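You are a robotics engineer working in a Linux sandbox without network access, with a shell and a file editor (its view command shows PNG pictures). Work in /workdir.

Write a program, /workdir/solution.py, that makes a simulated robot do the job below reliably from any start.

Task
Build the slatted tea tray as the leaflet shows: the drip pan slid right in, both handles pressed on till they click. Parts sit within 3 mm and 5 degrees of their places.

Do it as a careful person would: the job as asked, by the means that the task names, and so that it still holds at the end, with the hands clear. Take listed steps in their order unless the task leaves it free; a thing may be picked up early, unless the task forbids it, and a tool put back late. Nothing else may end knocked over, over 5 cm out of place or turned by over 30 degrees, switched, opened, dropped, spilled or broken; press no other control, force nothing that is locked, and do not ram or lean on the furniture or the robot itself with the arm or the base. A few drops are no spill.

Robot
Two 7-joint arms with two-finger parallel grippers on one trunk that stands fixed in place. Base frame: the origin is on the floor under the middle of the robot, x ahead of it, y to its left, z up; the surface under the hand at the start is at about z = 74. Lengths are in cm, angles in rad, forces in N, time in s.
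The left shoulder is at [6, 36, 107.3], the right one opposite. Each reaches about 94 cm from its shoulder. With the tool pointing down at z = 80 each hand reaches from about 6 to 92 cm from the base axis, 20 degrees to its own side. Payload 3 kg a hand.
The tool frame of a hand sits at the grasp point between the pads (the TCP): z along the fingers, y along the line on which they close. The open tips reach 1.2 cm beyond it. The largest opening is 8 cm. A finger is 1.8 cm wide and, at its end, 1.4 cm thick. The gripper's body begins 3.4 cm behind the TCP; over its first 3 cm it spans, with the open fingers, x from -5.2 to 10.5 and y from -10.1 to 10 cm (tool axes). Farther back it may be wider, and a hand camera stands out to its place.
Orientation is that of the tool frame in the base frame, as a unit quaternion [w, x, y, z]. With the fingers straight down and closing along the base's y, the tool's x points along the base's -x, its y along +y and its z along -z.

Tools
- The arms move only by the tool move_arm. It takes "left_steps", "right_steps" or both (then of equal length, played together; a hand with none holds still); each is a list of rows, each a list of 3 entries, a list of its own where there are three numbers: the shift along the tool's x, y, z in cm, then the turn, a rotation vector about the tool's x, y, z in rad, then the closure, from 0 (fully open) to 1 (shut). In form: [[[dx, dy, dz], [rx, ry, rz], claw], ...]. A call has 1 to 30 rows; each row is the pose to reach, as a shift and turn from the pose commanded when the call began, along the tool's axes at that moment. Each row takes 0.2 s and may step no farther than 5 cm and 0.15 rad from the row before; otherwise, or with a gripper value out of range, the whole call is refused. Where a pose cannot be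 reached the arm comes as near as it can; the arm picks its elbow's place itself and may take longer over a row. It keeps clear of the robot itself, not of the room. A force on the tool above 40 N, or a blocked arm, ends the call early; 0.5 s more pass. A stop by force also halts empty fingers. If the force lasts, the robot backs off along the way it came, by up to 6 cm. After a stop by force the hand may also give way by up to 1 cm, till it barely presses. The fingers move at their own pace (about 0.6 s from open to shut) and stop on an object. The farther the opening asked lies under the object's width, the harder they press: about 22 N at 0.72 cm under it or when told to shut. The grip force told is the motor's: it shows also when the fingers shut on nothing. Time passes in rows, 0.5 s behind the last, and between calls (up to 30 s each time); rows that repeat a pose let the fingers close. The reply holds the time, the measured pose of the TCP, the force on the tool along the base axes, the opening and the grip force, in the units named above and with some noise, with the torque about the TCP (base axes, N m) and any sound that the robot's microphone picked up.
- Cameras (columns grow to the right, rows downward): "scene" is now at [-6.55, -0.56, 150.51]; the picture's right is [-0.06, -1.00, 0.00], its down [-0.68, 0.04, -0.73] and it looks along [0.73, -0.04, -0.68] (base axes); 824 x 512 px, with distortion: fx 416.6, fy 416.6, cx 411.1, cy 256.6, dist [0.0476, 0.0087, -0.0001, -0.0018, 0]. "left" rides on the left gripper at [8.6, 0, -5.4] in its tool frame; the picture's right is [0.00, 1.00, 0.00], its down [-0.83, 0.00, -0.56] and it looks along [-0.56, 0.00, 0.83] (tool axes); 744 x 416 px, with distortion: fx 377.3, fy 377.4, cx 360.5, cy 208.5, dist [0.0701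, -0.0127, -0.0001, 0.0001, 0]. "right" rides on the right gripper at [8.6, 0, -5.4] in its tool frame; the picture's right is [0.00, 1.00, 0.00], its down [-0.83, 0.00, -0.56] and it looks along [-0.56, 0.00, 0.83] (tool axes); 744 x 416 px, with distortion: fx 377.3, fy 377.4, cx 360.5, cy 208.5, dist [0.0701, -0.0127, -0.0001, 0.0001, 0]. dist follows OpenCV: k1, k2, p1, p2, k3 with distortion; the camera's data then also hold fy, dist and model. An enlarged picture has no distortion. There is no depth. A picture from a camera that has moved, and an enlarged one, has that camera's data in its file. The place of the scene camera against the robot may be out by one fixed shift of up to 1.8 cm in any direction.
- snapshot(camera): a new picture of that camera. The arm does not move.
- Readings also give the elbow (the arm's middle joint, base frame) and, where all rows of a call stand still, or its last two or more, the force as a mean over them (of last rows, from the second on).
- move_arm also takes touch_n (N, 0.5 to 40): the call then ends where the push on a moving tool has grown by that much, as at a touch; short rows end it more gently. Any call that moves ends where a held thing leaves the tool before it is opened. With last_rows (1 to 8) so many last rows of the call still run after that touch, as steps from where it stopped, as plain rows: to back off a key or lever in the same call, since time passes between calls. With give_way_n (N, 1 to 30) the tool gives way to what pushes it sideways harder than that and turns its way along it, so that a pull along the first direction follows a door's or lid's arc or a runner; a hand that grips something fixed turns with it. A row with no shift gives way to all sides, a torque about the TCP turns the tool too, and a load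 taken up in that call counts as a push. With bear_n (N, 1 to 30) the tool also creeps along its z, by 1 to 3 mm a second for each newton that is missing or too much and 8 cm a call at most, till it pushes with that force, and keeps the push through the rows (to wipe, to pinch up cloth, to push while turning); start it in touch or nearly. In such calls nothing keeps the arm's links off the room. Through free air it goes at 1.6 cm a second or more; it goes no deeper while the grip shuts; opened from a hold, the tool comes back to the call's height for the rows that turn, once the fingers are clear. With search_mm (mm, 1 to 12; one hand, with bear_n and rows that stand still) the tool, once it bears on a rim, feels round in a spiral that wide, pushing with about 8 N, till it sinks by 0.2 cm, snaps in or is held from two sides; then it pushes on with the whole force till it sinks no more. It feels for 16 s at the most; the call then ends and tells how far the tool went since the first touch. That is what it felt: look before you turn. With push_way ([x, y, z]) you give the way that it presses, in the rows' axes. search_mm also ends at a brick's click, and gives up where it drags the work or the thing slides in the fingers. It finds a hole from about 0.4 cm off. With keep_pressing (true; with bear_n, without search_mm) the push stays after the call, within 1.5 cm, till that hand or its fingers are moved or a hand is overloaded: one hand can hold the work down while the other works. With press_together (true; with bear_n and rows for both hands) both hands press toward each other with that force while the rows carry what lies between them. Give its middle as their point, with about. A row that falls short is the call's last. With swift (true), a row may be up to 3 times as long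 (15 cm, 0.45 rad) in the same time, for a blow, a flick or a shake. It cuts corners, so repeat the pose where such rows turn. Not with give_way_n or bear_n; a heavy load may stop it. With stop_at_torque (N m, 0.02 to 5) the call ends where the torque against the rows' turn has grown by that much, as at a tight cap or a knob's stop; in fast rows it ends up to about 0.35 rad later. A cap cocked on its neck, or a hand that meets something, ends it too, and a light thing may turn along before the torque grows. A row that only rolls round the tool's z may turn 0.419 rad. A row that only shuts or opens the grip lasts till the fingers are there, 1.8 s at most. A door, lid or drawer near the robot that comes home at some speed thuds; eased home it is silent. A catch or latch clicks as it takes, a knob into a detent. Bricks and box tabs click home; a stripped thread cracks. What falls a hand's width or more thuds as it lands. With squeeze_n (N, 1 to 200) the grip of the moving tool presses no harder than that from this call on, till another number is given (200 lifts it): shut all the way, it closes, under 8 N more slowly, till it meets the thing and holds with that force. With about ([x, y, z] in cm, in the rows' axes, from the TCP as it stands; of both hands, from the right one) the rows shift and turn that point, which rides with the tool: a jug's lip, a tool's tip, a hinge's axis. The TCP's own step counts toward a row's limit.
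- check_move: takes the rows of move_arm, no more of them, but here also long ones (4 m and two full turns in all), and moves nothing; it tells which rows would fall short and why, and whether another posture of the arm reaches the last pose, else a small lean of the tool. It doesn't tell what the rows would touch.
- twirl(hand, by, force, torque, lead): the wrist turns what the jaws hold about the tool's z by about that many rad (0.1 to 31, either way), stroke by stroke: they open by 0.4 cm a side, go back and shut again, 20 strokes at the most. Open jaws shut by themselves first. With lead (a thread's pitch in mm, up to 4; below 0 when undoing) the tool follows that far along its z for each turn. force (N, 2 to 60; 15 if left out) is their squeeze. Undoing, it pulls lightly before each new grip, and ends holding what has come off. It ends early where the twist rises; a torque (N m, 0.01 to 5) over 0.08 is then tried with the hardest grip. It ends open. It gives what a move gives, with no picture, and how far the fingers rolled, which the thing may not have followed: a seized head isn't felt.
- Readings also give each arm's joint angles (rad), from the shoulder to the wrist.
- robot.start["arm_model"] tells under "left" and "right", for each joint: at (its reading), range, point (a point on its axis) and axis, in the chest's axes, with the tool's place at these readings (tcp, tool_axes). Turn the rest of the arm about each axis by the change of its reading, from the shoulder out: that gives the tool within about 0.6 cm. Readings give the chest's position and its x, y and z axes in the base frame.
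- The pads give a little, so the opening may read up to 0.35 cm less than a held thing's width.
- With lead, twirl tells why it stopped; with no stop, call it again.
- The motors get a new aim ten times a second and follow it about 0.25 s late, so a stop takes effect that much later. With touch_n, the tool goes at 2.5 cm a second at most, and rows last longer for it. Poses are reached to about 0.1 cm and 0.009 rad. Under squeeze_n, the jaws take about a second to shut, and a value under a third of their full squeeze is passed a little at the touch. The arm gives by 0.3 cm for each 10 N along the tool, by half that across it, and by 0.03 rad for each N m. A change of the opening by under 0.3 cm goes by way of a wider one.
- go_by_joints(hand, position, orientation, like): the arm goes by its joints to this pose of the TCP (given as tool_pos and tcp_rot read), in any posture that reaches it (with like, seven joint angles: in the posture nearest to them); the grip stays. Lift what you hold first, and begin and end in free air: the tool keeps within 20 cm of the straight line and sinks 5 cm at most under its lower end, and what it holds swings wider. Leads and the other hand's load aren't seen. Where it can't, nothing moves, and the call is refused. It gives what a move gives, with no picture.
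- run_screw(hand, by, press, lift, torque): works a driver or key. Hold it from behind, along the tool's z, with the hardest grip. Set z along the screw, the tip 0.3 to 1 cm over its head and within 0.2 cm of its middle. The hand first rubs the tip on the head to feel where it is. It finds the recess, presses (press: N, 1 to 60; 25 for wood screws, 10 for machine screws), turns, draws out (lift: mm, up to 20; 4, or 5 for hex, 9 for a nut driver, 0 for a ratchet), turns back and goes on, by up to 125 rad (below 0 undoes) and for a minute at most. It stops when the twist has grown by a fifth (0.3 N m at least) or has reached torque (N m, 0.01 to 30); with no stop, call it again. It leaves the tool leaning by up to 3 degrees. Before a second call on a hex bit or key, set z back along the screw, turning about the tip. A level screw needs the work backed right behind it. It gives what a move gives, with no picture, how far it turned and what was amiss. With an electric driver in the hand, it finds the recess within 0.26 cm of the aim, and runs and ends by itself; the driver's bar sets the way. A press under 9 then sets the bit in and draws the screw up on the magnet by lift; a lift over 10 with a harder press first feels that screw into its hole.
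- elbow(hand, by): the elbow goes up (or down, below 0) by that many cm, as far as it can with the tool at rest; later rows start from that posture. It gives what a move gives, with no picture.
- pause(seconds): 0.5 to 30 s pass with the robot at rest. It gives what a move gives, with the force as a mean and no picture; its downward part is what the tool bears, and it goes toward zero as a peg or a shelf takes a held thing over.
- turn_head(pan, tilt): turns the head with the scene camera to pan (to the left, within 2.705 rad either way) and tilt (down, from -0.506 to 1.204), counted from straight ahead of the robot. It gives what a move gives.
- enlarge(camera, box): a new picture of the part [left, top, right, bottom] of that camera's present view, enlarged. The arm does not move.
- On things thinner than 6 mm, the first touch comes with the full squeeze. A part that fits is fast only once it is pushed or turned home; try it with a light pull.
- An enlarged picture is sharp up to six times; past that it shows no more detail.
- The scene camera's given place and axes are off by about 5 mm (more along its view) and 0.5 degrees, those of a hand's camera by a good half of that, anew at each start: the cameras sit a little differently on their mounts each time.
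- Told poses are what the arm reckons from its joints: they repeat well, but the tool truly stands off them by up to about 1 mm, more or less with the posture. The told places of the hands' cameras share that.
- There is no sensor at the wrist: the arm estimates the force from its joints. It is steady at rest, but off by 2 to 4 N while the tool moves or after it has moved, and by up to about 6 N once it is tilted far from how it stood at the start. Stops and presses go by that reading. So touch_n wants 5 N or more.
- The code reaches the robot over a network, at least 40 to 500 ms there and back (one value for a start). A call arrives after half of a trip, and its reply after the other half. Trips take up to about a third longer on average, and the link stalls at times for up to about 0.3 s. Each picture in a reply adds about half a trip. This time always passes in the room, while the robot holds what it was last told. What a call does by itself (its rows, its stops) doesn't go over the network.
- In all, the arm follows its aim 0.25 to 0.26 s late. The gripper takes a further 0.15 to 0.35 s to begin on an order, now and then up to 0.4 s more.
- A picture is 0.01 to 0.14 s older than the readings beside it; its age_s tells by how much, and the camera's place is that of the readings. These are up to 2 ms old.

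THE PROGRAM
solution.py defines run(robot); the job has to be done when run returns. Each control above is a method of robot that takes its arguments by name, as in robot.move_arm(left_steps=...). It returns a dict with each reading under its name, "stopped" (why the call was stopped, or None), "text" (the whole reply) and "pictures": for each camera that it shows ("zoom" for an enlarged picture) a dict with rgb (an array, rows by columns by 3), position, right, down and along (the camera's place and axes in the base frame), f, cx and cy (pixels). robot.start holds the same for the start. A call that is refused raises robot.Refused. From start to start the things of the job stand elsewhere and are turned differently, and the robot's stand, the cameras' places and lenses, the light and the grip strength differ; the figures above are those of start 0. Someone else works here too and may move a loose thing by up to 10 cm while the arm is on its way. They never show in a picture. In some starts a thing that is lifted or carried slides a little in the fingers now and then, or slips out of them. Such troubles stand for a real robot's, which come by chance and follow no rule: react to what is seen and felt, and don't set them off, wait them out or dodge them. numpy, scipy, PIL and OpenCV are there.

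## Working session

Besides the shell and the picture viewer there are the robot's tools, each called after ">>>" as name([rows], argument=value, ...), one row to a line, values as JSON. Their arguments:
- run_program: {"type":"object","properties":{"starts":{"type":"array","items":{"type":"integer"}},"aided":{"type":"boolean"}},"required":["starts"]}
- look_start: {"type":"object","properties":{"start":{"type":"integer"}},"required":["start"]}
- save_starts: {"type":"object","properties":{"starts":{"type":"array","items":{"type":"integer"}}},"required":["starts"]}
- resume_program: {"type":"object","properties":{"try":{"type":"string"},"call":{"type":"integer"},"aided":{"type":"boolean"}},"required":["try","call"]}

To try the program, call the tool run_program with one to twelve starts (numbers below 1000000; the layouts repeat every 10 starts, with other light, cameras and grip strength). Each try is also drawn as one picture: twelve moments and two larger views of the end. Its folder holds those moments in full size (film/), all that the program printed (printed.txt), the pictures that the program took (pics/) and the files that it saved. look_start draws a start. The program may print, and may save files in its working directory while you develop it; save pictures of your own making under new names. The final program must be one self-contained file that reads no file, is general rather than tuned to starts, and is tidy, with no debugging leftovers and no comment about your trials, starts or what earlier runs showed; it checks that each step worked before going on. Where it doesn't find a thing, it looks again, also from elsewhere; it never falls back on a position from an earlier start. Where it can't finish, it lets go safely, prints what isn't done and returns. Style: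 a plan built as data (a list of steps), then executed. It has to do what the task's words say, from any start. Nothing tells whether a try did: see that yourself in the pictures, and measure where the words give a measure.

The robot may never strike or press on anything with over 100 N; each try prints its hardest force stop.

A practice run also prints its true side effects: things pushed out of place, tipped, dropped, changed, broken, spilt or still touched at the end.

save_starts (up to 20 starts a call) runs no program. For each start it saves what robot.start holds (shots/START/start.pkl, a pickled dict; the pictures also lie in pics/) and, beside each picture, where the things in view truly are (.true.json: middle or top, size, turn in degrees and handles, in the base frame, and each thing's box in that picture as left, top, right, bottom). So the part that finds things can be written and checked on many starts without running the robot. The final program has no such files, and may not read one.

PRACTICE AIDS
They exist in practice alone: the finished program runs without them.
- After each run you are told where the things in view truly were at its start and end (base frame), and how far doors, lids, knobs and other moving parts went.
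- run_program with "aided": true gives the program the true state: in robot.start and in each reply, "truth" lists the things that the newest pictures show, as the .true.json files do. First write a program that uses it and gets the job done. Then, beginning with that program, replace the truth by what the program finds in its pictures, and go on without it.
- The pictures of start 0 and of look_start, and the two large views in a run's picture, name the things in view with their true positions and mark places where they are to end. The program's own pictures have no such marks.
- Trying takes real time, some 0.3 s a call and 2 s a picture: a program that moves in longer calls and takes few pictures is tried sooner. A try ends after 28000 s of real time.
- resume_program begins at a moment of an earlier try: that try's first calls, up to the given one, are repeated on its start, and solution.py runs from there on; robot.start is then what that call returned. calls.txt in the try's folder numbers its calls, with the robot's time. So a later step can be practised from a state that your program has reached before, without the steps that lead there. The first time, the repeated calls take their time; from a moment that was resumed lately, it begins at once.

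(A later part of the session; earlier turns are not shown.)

```bash
cd /workdir && cat src/a_geometry.py src/b_vision.py
```

```text
"""Build the slatted tea tray: drip pan, bearers, dark slats, pale slats, handles.

Lengths are in cm and angles in degrees. A pose is a 4 x 4 matrix; a part's own axes have their
origin under its middle, x along its length and z up.
"""
import collections
import contextlib
import copy
import functools
import itertools
from dataclasses import dataclass

import cv2
import numpy as np
from scipy import ndimage, optimize, spatial
from scipy.spatial.transform import Rotation

inv = np.linalg.inv
X, Y, Z, ROLL, PITCH, YAW = range(6)


# ---------------------------------------------------------------- poses

def rigid(x=0.0, y=0.0, z=0.0, roll=0.0, pitch=0.0, yaw=0.0):
    pose = np.eye(4)
    pose[:3, :3] = Rotation.from_euler("xyz", (roll, pitch, yaw), degrees=True).as_matrix()
    pose[:3, 3] = x, y, z
    return pose


def stack_of(values):
    """Many poses at once, from rows of six numbers."""
    poses = np.tile(np.eye(4), (len(values), 1, 1))
    poses[:, :3, :3] = Rotation.from_euler("xyz", values[:, ROLL:], degrees=True).as_matrix()
    poses[:, :3, 3] = values[:, :ROLL]
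    return poses


def numbers(pose):
    """The six numbers from which rigid() makes this pose."""
    return np.r_[pose[:3, 3], Rotation.from_matrix(pose[:3, :3]).as_euler("xyz", degrees=True)]


def carry(pose, points):
    """The points as a pose, or as each of a stack of poses, places them."""
    return np.asarray(points, float) @ np.swapaxes(pose[..., :3, :3], -1, -2) + pose[..., None, :3, 3]


def raised(pose, height):
    return rigid(z=height) @ pose


def at_height(pose, height):
    return raised(pose, height - pose[Z, 3])


def heading(pose):
    return np.degrees(np.arctan2(pose[..., 1, 0], pose[..., 0, 0]))


def wrap(angle):
    return (angle + 180.0) % 360.0 - 180.0


def apart(a, b):
    """Level distance between two poses."""
    return np.linalg.norm(a[..., :2, 3] - b[..., :2, 3], axis=-1)


def turn_between(a, b):
    return np.abs(wrap(heading(a) - heading(b)))


def tilted(point, **angles):
    """A turn about the given point."""
    return rigid(*point) @ rigid(**angles) @ inv(rigid(*point))


def box(x0, x1, y0, y1, z0, z1):
    return np.sort([[x0, y0, z0], [x1, y1, z1]], axis=0)


def around(blocks):
    return np.array([blocks[:, 0].min(0), blocks[:, 1].max(0)])


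def corners(block):
    return np.array(list(itertools.product(*block.T)))


def underside(block, spacing):
    """Points that cover the bottom of a box."""
    x, y = (np.linspace(a, b, int((b - a) / spacing) + 2) for a, b in block.T[:2])
    return np.array([(a, b, block[0, Z]) for a in x for b in y])


def hull(points):
    return cv2.convexHull(np.ascontiguousarray(points[:, :2], np.float32))[:, 0]


def passages(boxes, points, ways):
    """At what share of its way the line from each point enters and leaves each box."""
    ways = np.where(np.abs(ways) < 1e-9, 1e-9, ways)[:, None]
    a, b = (boxes[:, 0] - points[:, None]) / ways, (boxes[:, 1] - points[:, None]) / ways
    return np.minimum(a, b).max(2), np.maximum(a, b).min(2)


def crosses(boxes, points, eye, start=0.0):
    """Which of the sight lines from points to eye meet one of the boxes, beyond the share start."""
    enter, leave = passages(boxes, points, eye - points)
    return ((enter < leave) & (leave > start) & (enter < 1.0)).any(1)


# ---------------------------------------------------------------- the parts of the kit

class Shape:
    """A part as a union of boxes, with points along its edges for fitting it to pictures.

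    wood: boxes in the part's colour; turned: round posts in that colour, of which only the foot is fitted;
    tin: boxes of which only the top rim is fitted; extra: pieces that only take up room.
    """

    def __init__(self, colour, wood, turned=(), tin=(), extra=(), bevel=0.04, spacing=0.25):
        self.colour, self.period = colour, 360.0 if tin else 180.0
        self.coloured = np.array([*wood, *turned], float)
        self.boxes = np.array([*wood, *turned, *tin, *extra], float)
        self.bounds, self.body = around(self.boxes), around(self.boxes[:len(self.boxes) - len(extra)])
        self.opaque = np.array([*wood, *turned, *(block * (1.0, 1.0, 0.05) for block in tin)], float)
        self.upright = np.eye(4)
        edges = [self._edges(block, bevel, spacing) for block in wood]
        edges += [self._foot(block, spacing) for block in turned] + [self._rim(block, spacing) for block in tin]
        self.points, self.along, self.outward = (np.concatenate(e) for e in zip(*edges))

    @functools.cache
    def rolled(self, roll):
        """The shape as it lies after a roll about its length; its upright tells where the part's own axes went."""
        low, high = np.sort(carry(rigid(roll=roll), self.bounds), axis=0)
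        other, pose = copy.copy(self), rigid(0.0, -(low[Y] + high[Y]) / 2, -low[Z], roll)
        for name in ("boxes", "coloured", "opaque", "bounds", "body"):
            setattr(other, name, np.sort(carry(pose, getattr(self, name)), axis=-2))
        other.along, other.outward = self.along @ pose[:3, :3].T, self.outward @ pose[:3, :3].T
        other.points, other.upright = carry(pose, self.points), pose
        other.period = 360.0 if roll == 90 and len(self.boxes) > 1 else 180.0
        return other

    def _edges(self, block, bevel, spacing):
        points, along, outward = [], [], []
        for axis in range(3):
            a, b = np.eye(3)[(axis + 1) % 3], np.eye(3)[(axis + 2) % 3]
            count = max(1, int((block[1, axis] - block[0, axis]) / spacing))
            share = np.outer((np.arange(count) + 0.5) / count, np.eye(3)[axis])
            sides = np.array([a + b, a - b, b - a, -a - b])
            for corner in (0 * a, a, b, a + b):
                line = block[0] + (share + corner) * (block[1] - block[0])
                probes = (line[:, None] + 0.02 * sides)[:, :, None]
                solid = ((probes > self.boxes[:, 0]) & (probes < self.boxes[:, 1])).all(3).any(2)
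                edge = solid.sum(1) % 2 == 1
                out = -(solid[edge] @ sides) / np.sqrt(2)
                points.append(line[edge] - 0.41 * bevel * out * (solid[edge].sum(1) == 1)[:, None])
                along.append(np.tile(np.eye(3)[axis], (edge.sum(), 1)))
                outward.append(out)
        return np.concatenate(points), np.concatenate(along), np.concatenate(outward)

    @staticmethod
    def _foot(block, spacing):
        radius = np.ptp(block[:, X]) / 2
        angles = np.arange(0.0, 2 * np.pi, spacing / radius / 2)
        out, along = (np.c_[np.cos(a), np.sin(a), 0 * a] for a in (angles, angles + np.pi / 2))
        return (*block.mean(0)[:2], block[0, Z]) + radius * out, along, (out - (0, 0, 1)) / np.sqrt(2)

    @staticmethod
    def _rim(block, spacing):
        (x0, y0, _), (x1, y1, top) = block
        ends = [((x, y0 + 1), (x, y1 - 1)) for x in (x0, x1)] + [((x0 + 1, y1), (x1 - 1, y1))]
        lines = [np.linspace(a, b, int(np.hypot(*np.subtract(b, a)) / spacing / 2)) for a, b in ends]
        flat = np.concatenate(lines)
        along = np.concatenate([np.tile(np.eye(3)[k], (len(line), 1)) for k, line in zip((1, 1, 0), lines)])
        return np.c_[flat, np.full(len(flat), top)], along, np.tile([0.0, 0.0, 1.0], (len(flat), 1))


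WALL_TOP, DOWEL_TOP, FLOOR_TOP, POCKET_FLOOR = 5.2, 6.2, 0.5, 2.6
BEARER_Y, DOWEL_X, DOWEL_Y = 4.2, 9.85, 2.5
BEARER_HEIGHT, NOTCH_FLOOR, SLAT_HEIGHT, HANDLE_HEIGHT = 1.75, 1.0, 1.6, 3.0
NOTCH_X = [2.8 * (k - 2.5) for k in range(6)]


def frame_shape():
    wood = [box(-10.65, 10.65, -8, 8, 0, FLOOR_TOP), box(-9.05, 9.05, 6.8, 8, FLOOR_TOP, WALL_TOP),
            box(-9.05, 9.05, -8, -6.8, 2.55, WALL_TOP)]
    for s in (-1, 1):
        wood += [box(9.75 * s, 10.65 * s, -8, 8, FLOOR_TOP, WALL_TOP),
                 box(9.05 * s, 9.75 * s, -8, 8, FLOOR_TOP, 2.55),
                 box(8.0 * s, 9.05 * s, -8, 6.8, FLOOR_TOP, 2.55)]
        wood += [box(9.05 * s, 9.75 * s, y0, y1, 2.55, WALL_TOP)
                 for y0, y1 in ((-8, -4.91), (-3.49, 3.49), (4.91, 8))]
    dowels = [box(x - 0.33, x + 0.33, y - 0.33, y + 0.33, WALL_TOP, DOWEL_TOP)
              for x in (-DOWEL_X, DOWEL_X) for y in (-DOWEL_Y, DOWEL_Y)]
    return Shape("frame", wood, extra=dowels, spacing=0.35)


def bearer_shape():
    ends = [-9.69] + [x + s * 0.71 for x in NOTCH_X for s in (-1, 1)] + [9.69]
    teeth = [box(a, b, -0.65, 0.65, NOTCH_FLOOR, BEARER_HEIGHT) for a, b in zip(ends[::2], ends[1::2])]
    return Shape("pale", [box(-9.69, 9.69, -0.65, 0.65, 0, NOTCH_FLOOR)] + teeth, spacing=0.2)


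SLAT = [box(-6.7, 6.7, -0.65, 0.65, 0, SLAT_HEIGHT)]
SHAPES = {
    "frame": frame_shape(),
    "pan": Shape("pale", [box(-8.6, 8.6, -0.6, 0.6, 0, 2.6)], tin=[box(-7.86, 7.86, 0.6, 15.2, 0, 1.8)],
                 extra=[box(-0.85, 0.85, -2.6, -0.6, 0.45, 2.15)]),
    "bearer": bearer_shape(),
    "dark slat": Shape("dark", SLAT, spacing=0.15),
    "pale slat": Shape("pale", SLAT, spacing=0.15),
    "handle": Shape("pale", [box(-3.8, 3.8, -0.7, 0.7, 1.8, HANDLE_HEIGHT)],
                    turned=[box(x - 0.7, x + 0.7, -0.7, 0.7, 0, 1.8) for x in (-DOWEL_Y, DOWEL_Y)],
                    bevel=0.2, spacing=0.12),
}
ROLLS = {"frame": (), "pan": (), "bearer": (90, 180), "dark slat": (90,), "pale slat": (90,), "handle": (90, 180)}


@dataclass(eq=False)
class Part:
    kind: str
    pose: np.ndarray
    roll: int = 0       # 90 if it lies on its side, 180 if on its back

    @property
    def shape(self):
        return SHAPES[self.kind].rolled(self.roll) if self.roll else SHAPES[self.kind]

    def at(self, pose):
        return Part(self.kind, pose, self.roll)

    def solid(self):
        return self.pose, self.shape.boxes

    def overlaps(self, other, margin=0.0):
        return cv2.intersectConvexConvex(self.outline(margin), other.outline())[0] > 0

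    def resembles(self, other, within):
        return self.kind == other.kind and apart(self.pose, other.pose) < within

    def outline(self, margin=0.0):
        """The corners of its footprint on the table."""
        return hull(carry(self.pose, corners(self.shape.bounds + margin * np.array([[-1.0], [1.0]]))))


# ---------------------------------------------------------------- seeing

HUES = {"pale": (39, 70), "frame": (-10, 38), "dark": (-15, 20)}


def ramp(value, low, high):
    return np.clip((value - low) / (high - low), 0.0, 1.0)


class View:
    """One picture, with its camera's pose and maps of where it shows each kind of wood."""

    def __init__(self, picture, mount=np.eye(4), shift=np.zeros(3), white=None, fingers=()):
        self.told = np.eye(4)
        axes = np.stack([picture["right"], picture["down"], picture["along"]], axis=1)
        self.told[:3, :3], self.told[:3, 3] = Rotation.from_matrix(axes).as_matrix(), picture["position"]
        self.pose, self.fingers = rigid(*shift) @ self.told @ mount, fingers
        self.focal, self.centre = picture["f"], np.array([picture["cx"], picture["cy"]])
        self.lens = picture.get("dist", (0.0, 0.0))
        self.size = np.array(picture["rgb"].shape[1::-1])
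        rgb = picture["rgb"].astype(np.float32)
        self.light = cv2.GaussianBlur(np.log(rgb + 12), (0, 0), 0.8)
        smooth = np.log(cv2.GaussianBlur(rgb, (0, 0), 0.9) + 14)
        self.tint = np.dstack([smooth[..., 0] - smooth[..., 1], smooth[..., 1] - smooth[..., 2]])
        self.white = self._table_tint() if white is None else white
        a, b = (self.tint - self.white).transpose(2, 0, 1)
        self.vivid, hue = np.hypot(a, b), np.degrees(np.arctan2(b, a))
        self.wood = {name: (ramp(self.vivid, 0.11, 0.22) * ramp(hue, low - 4, low + 4)
                            * ramp(hue, high + 4, high - 4)).astype(np.float32)
                     for name, (low, high) in HUES.items()}

    def _table_tint(self):
        """The table top is grey, so its tint is the camera's colour cast."""
        x, y = np.mgrid[57:92:1.0, -45:20:1.0]
        spots = self.pixels(np.c_[x.ravel(), y.ravel(), np.full(x.size, 74.0)])
        u, v = spots[self.shows(spots)].astype(int).T
        tints = self.tint[v, u]
        greyer = tints[tints.sum(1) <= np.percentile(tints.sum(1), 70)]
        return np.median(greyer, axis=0)

    def project(self, points):
        """Pixels of points that are given in the camera's axes."""
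        flat = points[:, :2] / np.maximum(points[:, 2:], 0.5)
        square = np.minimum((flat ** 2).sum(1, keepdims=True), 2.5)
        return flat * (1 + self.lens[0] * square + self.lens[1] * square ** 2) * self.focal + self.centre

    def pixels(self, points):
        return self.project(carry(inv(self.pose), points))

    def shows(self, pixels, margin=3):
        return ((pixels > margin) & (pixels < self.size - 1 - margin)).all(1)

    @staticmethod
    def read(image, pixels):
        pixels = pixels.astype(np.float32)
        return cv2.remap(image, pixels[..., 0], pixels[..., 1], cv2.INTER_LINEAR,
                         borderMode=cv2.BORDER_REPLICATE)

    def silhouette(self, part, grow=0):
        """Where the picture would show the part's wood."""
        mask = np.zeros(self.size[::-1], np.uint8)
        for block in part.shape.coloured:
            spots = self.pixels(carry(part.pose, corners(block)))
            cv2.fillConvexPoly(mask, cv2.convexHull(np.round(spots).astype(np.int32)), 1)
        return cv2.dilate(mask, np.ones((2 * grow + 1,) * 2, np.uint8))


class Edges:
    """The edge points of a shape that a view shows, and what the picture holds across each."""

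    def __init__(self, view, shape, in_camera, blockers):
        eye = inv(in_camera)[:3, 3]
        points = carry(in_camera, shape.points)
        seen = np.flatnonzero(view.shows(view.project(points)) & (points[:, 2] > 1.0))
        lifted = shape.points[seen] + 0.12 * shape.outward[seen]
        clear = ~crosses(shape.boxes, lifted, eye)
        for pose, boxes in [*blockers, *view.fingers]:
            into = inv(pose) @ view.pose @ in_camera
            clear &= ~crosses(boxes, carry(into, lifted), carry(into, [eye])[0])
        self.view, self.colour, seen = view, shape.colour, seen[clear]
        self.points, along = shape.points[seen], shape.along[seen]
        self.crosswise = np.abs(along[:, X]) < 0.7
        self.pixels = self.at(in_camera)
        step = view.project(carry(in_camera, self.points + 0.01 * along)) - self.pixels
        self.tangent = step / (np.linalg.norm(step, axis=1, keepdims=True) + 1e-9)
        self.normal = self.tangent @ [[0.0, 1.0], [-1.0, 0.0]]
        self.cm_per_pixel = points[seen, 2] / view.focal
        across = np.cross(along, self.points - eye)
        across /= np.linalg.norm(across, axis=1, keepdims=True) + 1e-9
        shift = view.project(carry(in_camera, self.points + 0.01 * across)) - self.pixels
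        across *= np.sign((shift * self.normal).sum(1))[:, None]
        before, after = (crosses(shape.coloured, self.points + s * across, eye, -9.0) for s in (-0.15, 0.15))
        self.side = after.astype(float) - before
< truncated lines 342-450 >
...es, but only of those that run across the part's length
    count: int = 0

    @property
    def fit(self):
        return (self.edges + self.outline) / 2

    @property
    def score(self):
        return (self.edges + self.outline + self.ends) / 3


def likeness(view, shape, pose, blockers=()):
    edges = Edges(view, shape, inv(view.pose) @ pose, blockers)
    if len(edges) < 12:
        return Likeness()
    offset, weight = edges.nearest(3)
    close = weight * (np.abs(offset) < np.hypot(1.2, 0.05 / edges.cm_per_pixel))
    border, rim = edges.border(0, 3)[:, 0], edges.side != 0
    tip = shape.coloured[:, 1, X].max() - 0.12
    ends = [border[rim & (s * edges.points[:, X] > tip)] for s in (-1, 1)]
    ends = [end.mean() for end in ends if len(end) > 2]
    outline = border[rim].mean() if rim.any() else 0.0
    crosswise = np.average(close, weights=edges.crosswise + 0.02)
    return Likeness(close.mean(), outline, min(ends, default=outline), crosswise, len(edges))


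def fit_lying(view, part, within, blockers=(), turn=8.0, rise=0.0):
    """A part fitted to a picture as it lies level, near where it is taken to be; rise is the doubt in its height."""
    upward = {Z: rise} if rise else {}
    pose = search(view, part.shape, part.pose, {X: within, Y: within, YAW: turn, **upward}, blockers)
    pose = refine(view, part.shape, pose, {X: 0.5, Y: 0.5, YAW: 3.0, **upward}, blockers)
    return part.at(pose), likeness(view, part.shape, pose, blockers)


def fit_held(views, shape, pose, depth):
    """How a part has slid in the fingers from the pose that it should have in the last view, and how well that suits.

    The hand has moved between the views, so only the part's own edges stay in place in them.
    depth: how far the part could sink and still be held.
    """
    in_camera, best, merit = inv(views[-1].pose) @ pose, np.zeros(6), 0.0

    def toll(slide):
        return (np.abs(slide[[X, Z, PITCH]]) > (0.28, 0.28, 2.0)) @ (0.04, 0.06, 0.1)

    def placed(slide):
        return in_camera @ tilted((0, 0, 1.4), pitch=slide[PITCH]) @ rigid(*slide[:PITCH], 0.0, slide[YAW])

    starts = [np.array([x, 0.0, -z, 0.0, pitch, 0.0]) for x in (0.0, -0.3, 0.3, -0.6, 0.6, -0.9, 0.9)
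              for z in np.arange(0.0, depth, 0.5) for pitch in (0.0, -6.0, 6.0)]
    for start in sorted(starts, key=toll):
        if merit < 0.95 - toll(start):
            slide = start + adjust(views, shape, lambda view, v: placed(start + v), (0.2, 0.1, 0.12, 0.3, 0.6, 0.3),
                                   reaches=(12, 8, 5, 3, 2))
            slide[Z] = max(slide[Z], -depth)
            likes = [likeness(view, shape, view.pose @ placed(slide)) for view in views]
            suits = np.mean([(like.edges, like.crosswise) for like in likes]) - toll(slide)
            best, merit = max((best, merit), (slide, suits), key=lambda pair: pair[1])
    return best, merit


def calibrate(views, frame):
    """How a hand camera truly sits, and where the frame stands, from views of the frame from several sides."""
    marks, spreads = corners(frame.shape.body), np.array([0.4] * 6 + [0.6, 0.6, 1.0])
    seen = [view.pixels(carry(fit_lying(view, frame, 2.0, turn=3.0, rise=1.0)[0].pose, marks)) for view in views]

    def placed(v):
        return frame.pose @ rigid(v[6], v[7], yaw=v[8])

    def in_camera(view, v):
        return inv(view.told @ rigid(*v[:6])) @ placed(v)

    def misses(v):
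        pixels = [view.project(carry(in_camera(view, v), marks)) for view in views]
        return np.r_[v / spreads, np.subtract(pixels, seen).ravel() / 6]

    guess = optimize.least_squares(misses, np.zeros(9), loss="soft_l1").x
    values = adjust(views, frame.shape, in_camera, spreads, reaches=(8, 6, 4, 3, 2, 2), guess=guess)
    return rigid(*values[:6]), frame.at(placed(values))


class Ground:
    """The table seen from straight above, as maps over a grid of the base's x and y."""
    STEP, LOW, HIGH = 0.25, np.array([46.0, -66.0]), np.array([104.0, 46.0])

    def __init__(self, view, level):
        self.view, self.level = view, level
        self.x, self.y = np.mgrid[self.LOW[0]:self.HIGH[0]:self.STEP, self.LOW[1]:self.HIGH[1]:self.STEP]

    def flat(self, image, height=0.0):
        """A map of an image of the view, for what lies at that height over the table."""
        spots = self.view.pixels(np.c_[self.x.ravel(), self.y.ravel(), np.full(self.x.size, self.level + height)])
        return self.view.read(image, spots.reshape(*self.x.shape, 2)) * self.view.shows(spots).reshape(self.x.shape)

    def cells(self, outline):
        mask = np.zeros(self.x.shape, np.uint8)
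        cv2.fillConvexPoly(mask, np.round((outline - self.LOW) / self.STEP).astype(np.int32)[:, ::-1], 1)
        return mask > 0

    def under(self, cells, points):
        """What a map holds under each point."""
        index = np.round((points[..., :2] - self.LOW) / self.STEP).astype(int)
        return cells[index[..., 0].clip(0, cells.shape[0] - 1), index[..., 1].clip(0, cells.shape[1] - 1)]

    def top_and_leaflet(self, parts):
        """The table top, which is plain grey, and the bright card that stands on it."""
        grey = self.flat(self.view.light.mean(2))
        plain = (self.flat(cv2.GaussianBlur(self.view.vivid, (0, 0), 1.0)) < 0.11) & (grey > 0)
        grey -= np.median(grey[plain])
        trend = np.stack([np.ones_like(grey), self.x, self.y], axis=-1)
        covered = np.any([self.cells(part.outline(4.0)) for part in parts if "slat" not in part.kind], axis=0)
        for _ in range(2):
            patch = ndimage.binary_opening(plain & (np.abs(grey) < 0.2), iterations=2)
            patch &= largest(patch | covered)
            grey = grey - trend @ np.linalg.lstsq(trend[patch], grey[patch], rcond=None)[0]
        top = self.cells(hull(np.c_[self.x[patch], self.y[patch]]))
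        card = ndimage.binary_opening((grey > 0.19) & ndimage.binary_erosion(top, iterations=8) & ~covered, iterations=2)
        return top, self.cells(hull(np.c_[self.x[card], self.y[card]])) if card.sum() > 400 else card

    def other_wood(self, parts):
        """Where there is wood that the parts do not account for."""
        known = sum(self.view.silhouette(part, 3) for part in parts) > 0
        wood = np.maximum(self.view.wood["pale"], self.view.wood["dark"]) * ~known
        return ndimage.binary_opening(self.flat(wood, 0.8) > 0.6, iterations=2)

    def _stamp(self, shape, pose, height):
        """Weights for a map: positive where the shape would show, negative beside it and off its ends."""
        half, eye = int((np.abs(shape.coloured[..., :2]).max() * 1.25 + 4) / self.STEP), self.view.pose[:3, 3]
        inside = np.zeros((2 * half + 1,) * 2, np.uint8)
        for k in np.argsort(-np.linalg.norm(carry(pose, shape.boxes.mean(1)) - eye, axis=1)):
            rays = carry(pose, corners(shape.boxes[k])) - eye
            spots = (eye + rays * (self.level + height - eye[Z]) / rays[:, 2:] - pose[:3, 3])[:, 1::-1]
            spots = np.round(spots / self.STEP + half).astype(np.int32)
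            cv2.fillConvexPoly(inside, cv2.convexHull(spots), int(k < len(shape.coloured)))
        gap = cv2.distanceTransform(1 - inside, cv2.DIST_L2, 3) * self.STEP
        along = np.abs(np.tensordot(pose[:2, 0], np.mgrid[-half:half + 1, -half:half + 1] * self.STEP, 1))
        ring, ends = (gap > 0.5) & (gap < 1.2), along > shape.coloured[..., X].max() + 0.4
        zones = (1.0, inside), (-0.5, ring & ~ends), (-0.5, ring & ends)
        return sum(weight * zone / max(zone.sum(), 1) for weight, zone in zones).astype(np.float32)

    def matches(self, image, shape, count, near):
        """Poses at which the image shows the shape as it would look near that place, best first."""
        height = shape.coloured[..., Z].mean()
        filled, yaws = self.flat(image, height), np.arange(0.0, shape.period, 6.0)
        stamps = (self._stamp(shape, rigid(*near, self.level, yaw=yaw), height) for yaw in yaws)
        merits = [cv2.filter2D(filled, -1, stamp, borderType=cv2.BORDER_CONSTANT) for stamp in stamps]
        merit, turn = np.max(merits, axis=0), np.argmax(merits, axis=0)
        peaks = np.argwhere((merit == ndimage.maximum_filter(merit, 11)) & (merit > 0.42))
        peaks = sorted(map(tuple, peaks), key=lambda cell: -merit[cell])[:count]
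        return [rigid(self.x[cell], self.y[cell], self.level, yaw=yaws[turn[cell]]) for cell in peaks]


def largest(mask):
    labels, _ = ndimage.label(mask)
    return mask & (labels == np.argmax(np.bincount(labels.ravel(), mask.ravel())))


def either_way(view, part, within, blockers=(), rise=0.0):
    """Fit a part that is not symmetric both ways round, and keep the way that suits better."""
    fits = [fit_lying(view, part.at(part.pose @ rigid(yaw=yaw)), within, blockers, rise=rise) for yaw in (0, 180)]
    return max(fits, key=lambda fit: fit[1].score)


def any_side_up(view, part, blockers=()):
    """Fit a part on whichever of its faces it lies."""
    fits = [fit_lying(view, part, 1.0, blockers, turn=5.0)]
    if ROLLS[part.kind]:
        fits += [either_way(view, Part(part.kind, part.pose, roll), 2.0, blockers) for roll in (0, *ROLLS[part.kind])]
    return max(fits, key=lambda fit: fit[1].fit + 0.05 * (fit[0].roll == part.roll) - 0.05 * (fit[0].roll == 180))


def guess_frame(ground):
    """Rough poses of the frame, each good to within a half turn."""
    image, shape = ground.view.wood["frame"], SHAPES["frame"]
    places = [pose[:2, 3] for pose in ground.matches(image, shape, 1, (78.0, -12.0))]
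    return [pose for place in places for pose in ground.matches(image, shape, 2, place)]


def slot_side(views, frame):
    """The frame, or the frame turned by half: as the views show the table through its slot, or not."""
    ways, vote = [frame, Part("frame", frame.pose @ rigid(yaw=180))], 0.0
    for view in views:
        shown = [view.silhouette(way).astype(float) for way in ways]
        vote += ((shown[0] - shown[1]) * (view.wood["frame"] - 0.5)).sum()
    return ways[int(vote < 0)]


def find_loose(ground, wanted, known, near=(72.0, -10.0)):
    """The parts in wanted {kind: count} that lie on the table, apart from those known."""
    view, blockers, found = ground.view, [part.solid() for part in known], []
    taken = sum((view.silhouette(part, 1) for part in known), np.zeros(view.size[::-1])) > 0
    wanted, long = wanted.copy(), sorted(wanted.keys() - {"handle"})
    # A handle looks much like the end of a slat, so the long parts are accounted for first.
    for kinds, roll in itertools.product((long, ["handle"]), (0, 90, 180)):
        models = [Part(kind, None, roll) for kind in kinds if wanted[kind] and roll in (0, *ROLLS[kind])]
        fits = [(either_way if model.shape.period > 180 else fit_lying)(view, model.at(pose), 1.2, blockers)
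                for model in models
                for pose in ground.matches(view.wood[model.shape.colour] * ~taken, model.shape,
                                           2 * wanted[model.kind] + 4, near)]
        # A short part also suits a stretch of a longer one, so length counts too.
        for part, like in sorted(fits, key=lambda fit: -fit[1].score - 0.03 * fit[0].shape.bounds[1, X]):
            own = view.silhouette(part) > 0
            clear = part.kind == "pan" or not any(part.overlaps(other) for other in known)
            if wanted[part.kind] and clear and like.score > 0.55 and taken[own].mean() < 0.4:
                found.append(part)
                wanted[part.kind] -= 1
                taken |= own
    return found


class Clues:
    """What a view tells of where there is wood of a colour that the known parts do not account for."""
    STEP = 3

    def __init__(self, view, colour, known, level):
        self.view = view
        v, u = np.mgrid[0:view.size[1]:self.STEP, 0:view.size[0]:self.STEP]
        rays = np.c_[(np.c_[u.ravel(), v.ravel()] - view.centre) / view.focal, np.ones(u.size)]
        depth = (level - view.pose[Z, 3]) / np.minimum(rays @ view.pose[Z, :3], -1e-3)
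        alike = np.zeros(u.size, bool)
        solids = [(part.pose, part.shape.opaque,
                   len(part.shape.coloured) * ((part.shape.colour == "pale") == (colour == "pale"))) for part in known]
        solids += [(pose, boxes + [[-0.4], [0.4]], 0) for pose, boxes in view.fingers]
        for pose, boxes, count_alike in solids:
            camera = inv(pose) @ view.pose
            enter, leave = passages(boxes, camera[None, :3, 3], rays @ camera[:3, :3].T)
            enter = np.where((enter < leave) & (enter > 0), enter, np.inf)
            alike = np.where(enter.min(1) < depth, enter.argmin(1) < count_alike, alike)
            depth = np.minimum(depth, enter.min(1))
        pixels = view.project(rays)
        wood = view.read(view.wood[colour], pixels.reshape(*u.shape, 2))
        worth = np.where(ndimage.binary_dilation(alike.reshape(u.shape), iterations=2), 0.3, 1.0)
        self.merits = (worth * wood - 1.2 * (1 - wood)) * view.shows(pixels, 5).reshape(u.shape)
        self.depth = depth.reshape(u.shape)

    def at(self, points):
        """Up to 1 where the view shows such wood, below 0 where it shows none, and 0 where the point is hidden."""
        seen = carry(inv(self.view.pose), points)
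        cells = (seen[..., :2] / np.maximum(seen[..., 2:], 0.5) * self.view.focal + self.view.centre) / self.STEP
        u, v = np.moveaxis(np.round(cells).astype(int).clip(0, np.array(self.depth.shape[::-1]) - 1), -1, 0)
        return self.merits[v, u] * (seen[..., Z] < self.depth[v, u])


def find_stray(clues, kind, spots):
    """The part, lying at any slant near the spots, that accounts best for the clues; and how well it does."""
    def merit(points):
        return np.mean([clue.at(points) for clue in clues], axis=0)

    seeds, dice, found = spots[merit(spots) > 0.4], np.random.default_rng(0), [(None, 0.0)]
    for roll in (0, *ROLLS[kind]) if kind == "handle" else (0,):
        if len(seeds) < 10:
            break
        shape = Part(kind, None, roll).shape
        middle = around(shape.coloured).mean(0)
        points = np.concatenate([underside(block, 0.9) + (0, 0, z) for block in shape.coloured + [[0.15], [-0.15]]
                                 for z in (0.0, np.ptp(block[:, Z]))]) - middle
        points = points[dice.permutation(len(points))[:90]]
        a, b = dice.choice(seeds, (2, 3000))
        x, y, z = (b - a).T
        values = np.c_[(a + b) / 2, 0 * x, -np.degrees(np.arctan2(z, np.hypot(x, y))), np.degrees(np.arctan2(y, x))]
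        for spread in 0.88 ** np.arange(25):
            merits = merit(carry(stack_of(values), points)).mean(1)
            best = values[np.argsort(-merits)[:25]]
            steps = dice.normal(size=(600, 6)) * spread * (1.2, 1.2, 0.6, 0.0, 6.0, 8.0)
            values = np.r_[best, best.repeat(24, axis=0) + steps]
        found.append((Part(kind, rigid(*best[0]) @ rigid(*-middle), roll), merits.max()))
    return max(found, key=lambda pair: pair[1])
```

```bash
cd /workdir && sed -n 90,210p src/b_vision.py
```

```text
        across = np.cross(along, self.points - eye)
        across /= np.linalg.norm(across, axis=1, keepdims=True) + 1e-9
        shift = view.project(carry(in_camera, self.points + 0.01 * across)) - self.pixels
        across *= np.sign((shift * self.normal).sum(1))[:, None]
        before, after = (crosses(shape.coloured, self.points + s * across, eye, -9.0) for s in (-0.15, 0.15))
        self.side = after.astype(float) - before

    def __len__(self):
        return len(self.points)

    def at(self, in_camera):
        return self.view.project(carry(in_camera, self.points))

    def offsets(self, in_camera):
        """How far across its edge each point lies, in pixels, with the shape at another pose."""
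        return ((self.at(in_camera) - self.pixels) * self.normal).sum(1)

    def _lines(self, image, steps):
        line = self.pixels[:, None] + self.normal[:, None] * steps[:, None]
        return sum(self.view.read(image, line + s * self.tangent[:, None]) for s in (-1.5, 0.0, 1.5)) / 3

    def contrast(self, reach):
        """Edge strength across each point at half-pixel steps, from -reach to reach."""
        line = self._lines(self.view.light, np.arange(-2 * reach - 1, 2 * reach + 2) / 2)
        change = line[:, 2:] - line[:, :-2]
        grey = change.mean(2)
        return np.sqrt(grey ** 2 + 4 * ((change - grey[..., None]) ** 2).sum(2))

    def border(self, reach, width=2):
        """How well the wood's colour ends across each point of the outline, at the same steps."""
        line = self._lines(self.view.wood[self.colour], np.arange(-2 * (reach + width), 2 * (reach + width) + 1) / 2)
        return (line[:, 4 * width:] - line[:, :-4 * width]) * self.side[:, None]

    def nearest(self, reach):
        """The offset of the likeliest picture edge within reach of each point, and its weight."""
        strength = self.contrast(reach + 1)
        steps = np.arange(-2 * reach - 1, 2 * reach + 2) / 2
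        left, mid, right = strength[:, :-2], strength[:, 1:-1], strength[:, 2:]
        peaks = (mid >= left) & (mid > right)
        best = np.argmax(peaks * mid * np.exp(-0.5 * (steps / reach) ** 2), axis=1)
        left, mid, right, found = (a[np.arange(len(best)), best] for a in (left, mid, right, peaks))
        offset = steps[best] + 0.25 * (left - right) / np.minimum(left - 2 * mid + right, -1e-6)
        return offset * found, found * ramp(mid, 0.015, 0.08)


def nudge(axis, amount):
    return rigid(*(amount * np.eye(6)[axis]))


def search(view, shape, pose, spans, blockers=()):
    """The pose, within spans {axis: size} of the given one, whose edges suit the picture best."""
    axes, sizes = list(spans), np.array(list(spans.values()), float)
    grid = np.array(list(itertools.product(np.linspace(-1, 1, 9), repeat=len(axes))))
    for _ in range(4):
        in_camera = inv(view.pose) @ pose
        edges = Edges(view, shape, in_camera, blockers)
        if len(edges) < 12:
            break
        slopes = np.array([edges.offsets(in_camera @ nudge(a, s / 20)) * 20 for a, s in zip(axes, sizes)])
        pitch = np.percentile(np.abs(slopes).sum(0), 70) / 4
        reach = int(min(np.abs(slopes).sum(0).max(), 110)) + 2
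        merit = 0.6 * ramp(edges.contrast(reach), 0.015, 0.09) + edges.border(reach, int(max(2, pitch / 2)))
        merit = ndimage.gaussian_filter1d(ndimage.maximum_filter1d(merit, int(pitch) + 1), 0.6 * pitch + 0.5)
        index = np.clip(np.round(2 * (grid @ slopes + reach)).astype(int), 0, 4 * reach)
        best = grid[np.argmax(merit[np.arange(len(edges)), index].mean(1) - 0.004 * (grid ** 2).sum(1))]
        pose = pose @ rigid(*(np.eye(6)[axes].T @ (best * sizes)))
        if pitch < 2.0:
            break
        sizes = sizes / 2.5
    return pose


def adjust(views, shape, in_camera, spreads, blockers=(), reaches=(4, 3, 2, 2), guess=0.0):
    """Fit numbers v, each expected within its spread of 0, so that in_camera(view, v) suits the views."""
    spreads = np.asarray(spreads, float)
    values = np.zeros(len(spreads)) + guess
    for reach in reaches:
        slopes, misses, weights, scales = [], [], [], []
        for view in views:
            edges = Edges(view, shape, in_camera(view, values), blockers)
            if len(edges) < 12:
                continue
            offset, weight = edges.nearest(reach)
            rows = [edges.offsets(in_camera(view, values + 0.02 * s)) / 0.02 for s in np.diag(spreads)]
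            slopes.append(np.array(rows).T)
            misses.append(offset)
            weights.append(weight * 25 / max(weight.sum(), 50))
            scales.append(np.hypot(0.6, 0.012 / edges.cm_per_pixel))
        if not slopes:
            break
        slope, miss, weight, scale = (np.concatenate(a) for a in (slopes, misses, weights, scales))
        change = np.zeros(len(spreads))
        for _ in range(4):
            trust = weight / (scale ** 2 + (miss - slope @ change) ** 2 * 2 / reach)
            change = np.linalg.solve((slope.T * trust) @ slope + np.eye(len(spreads)),
                                     (slope.T * trust) @ miss - values / spreads)
        values = values + change * spreads
    return values


def refine(view, shape, pose, spreads, blockers=(), reaches=(4, 3, 2, 2)):
    """The pose fitted to the picture's edges along the axes in spreads {axis: expected error}."""
    basis = np.eye(6)[list(spreads)].T
    values = adjust([view], shape, lambda v, x: inv(v.pose) @ pose @ rigid(*(basis @ x)),
                    list(spreads.values()), blockers, reaches)
    return pose @ rigid(*(basis @ values))


@dataclass
class Likeness:
    """How well a picture bears a pose out; each share runs from 0 to 1."""
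    edges: float = 0.0
    outline: float = 0.0
    ends: float = 0.0
    crosswise: float = 0.0      # as edges, but only of those that run across the part's length
    count: int = 0

    @property
    def fit(self):
        return (self.edges + self.outline) / 2
```

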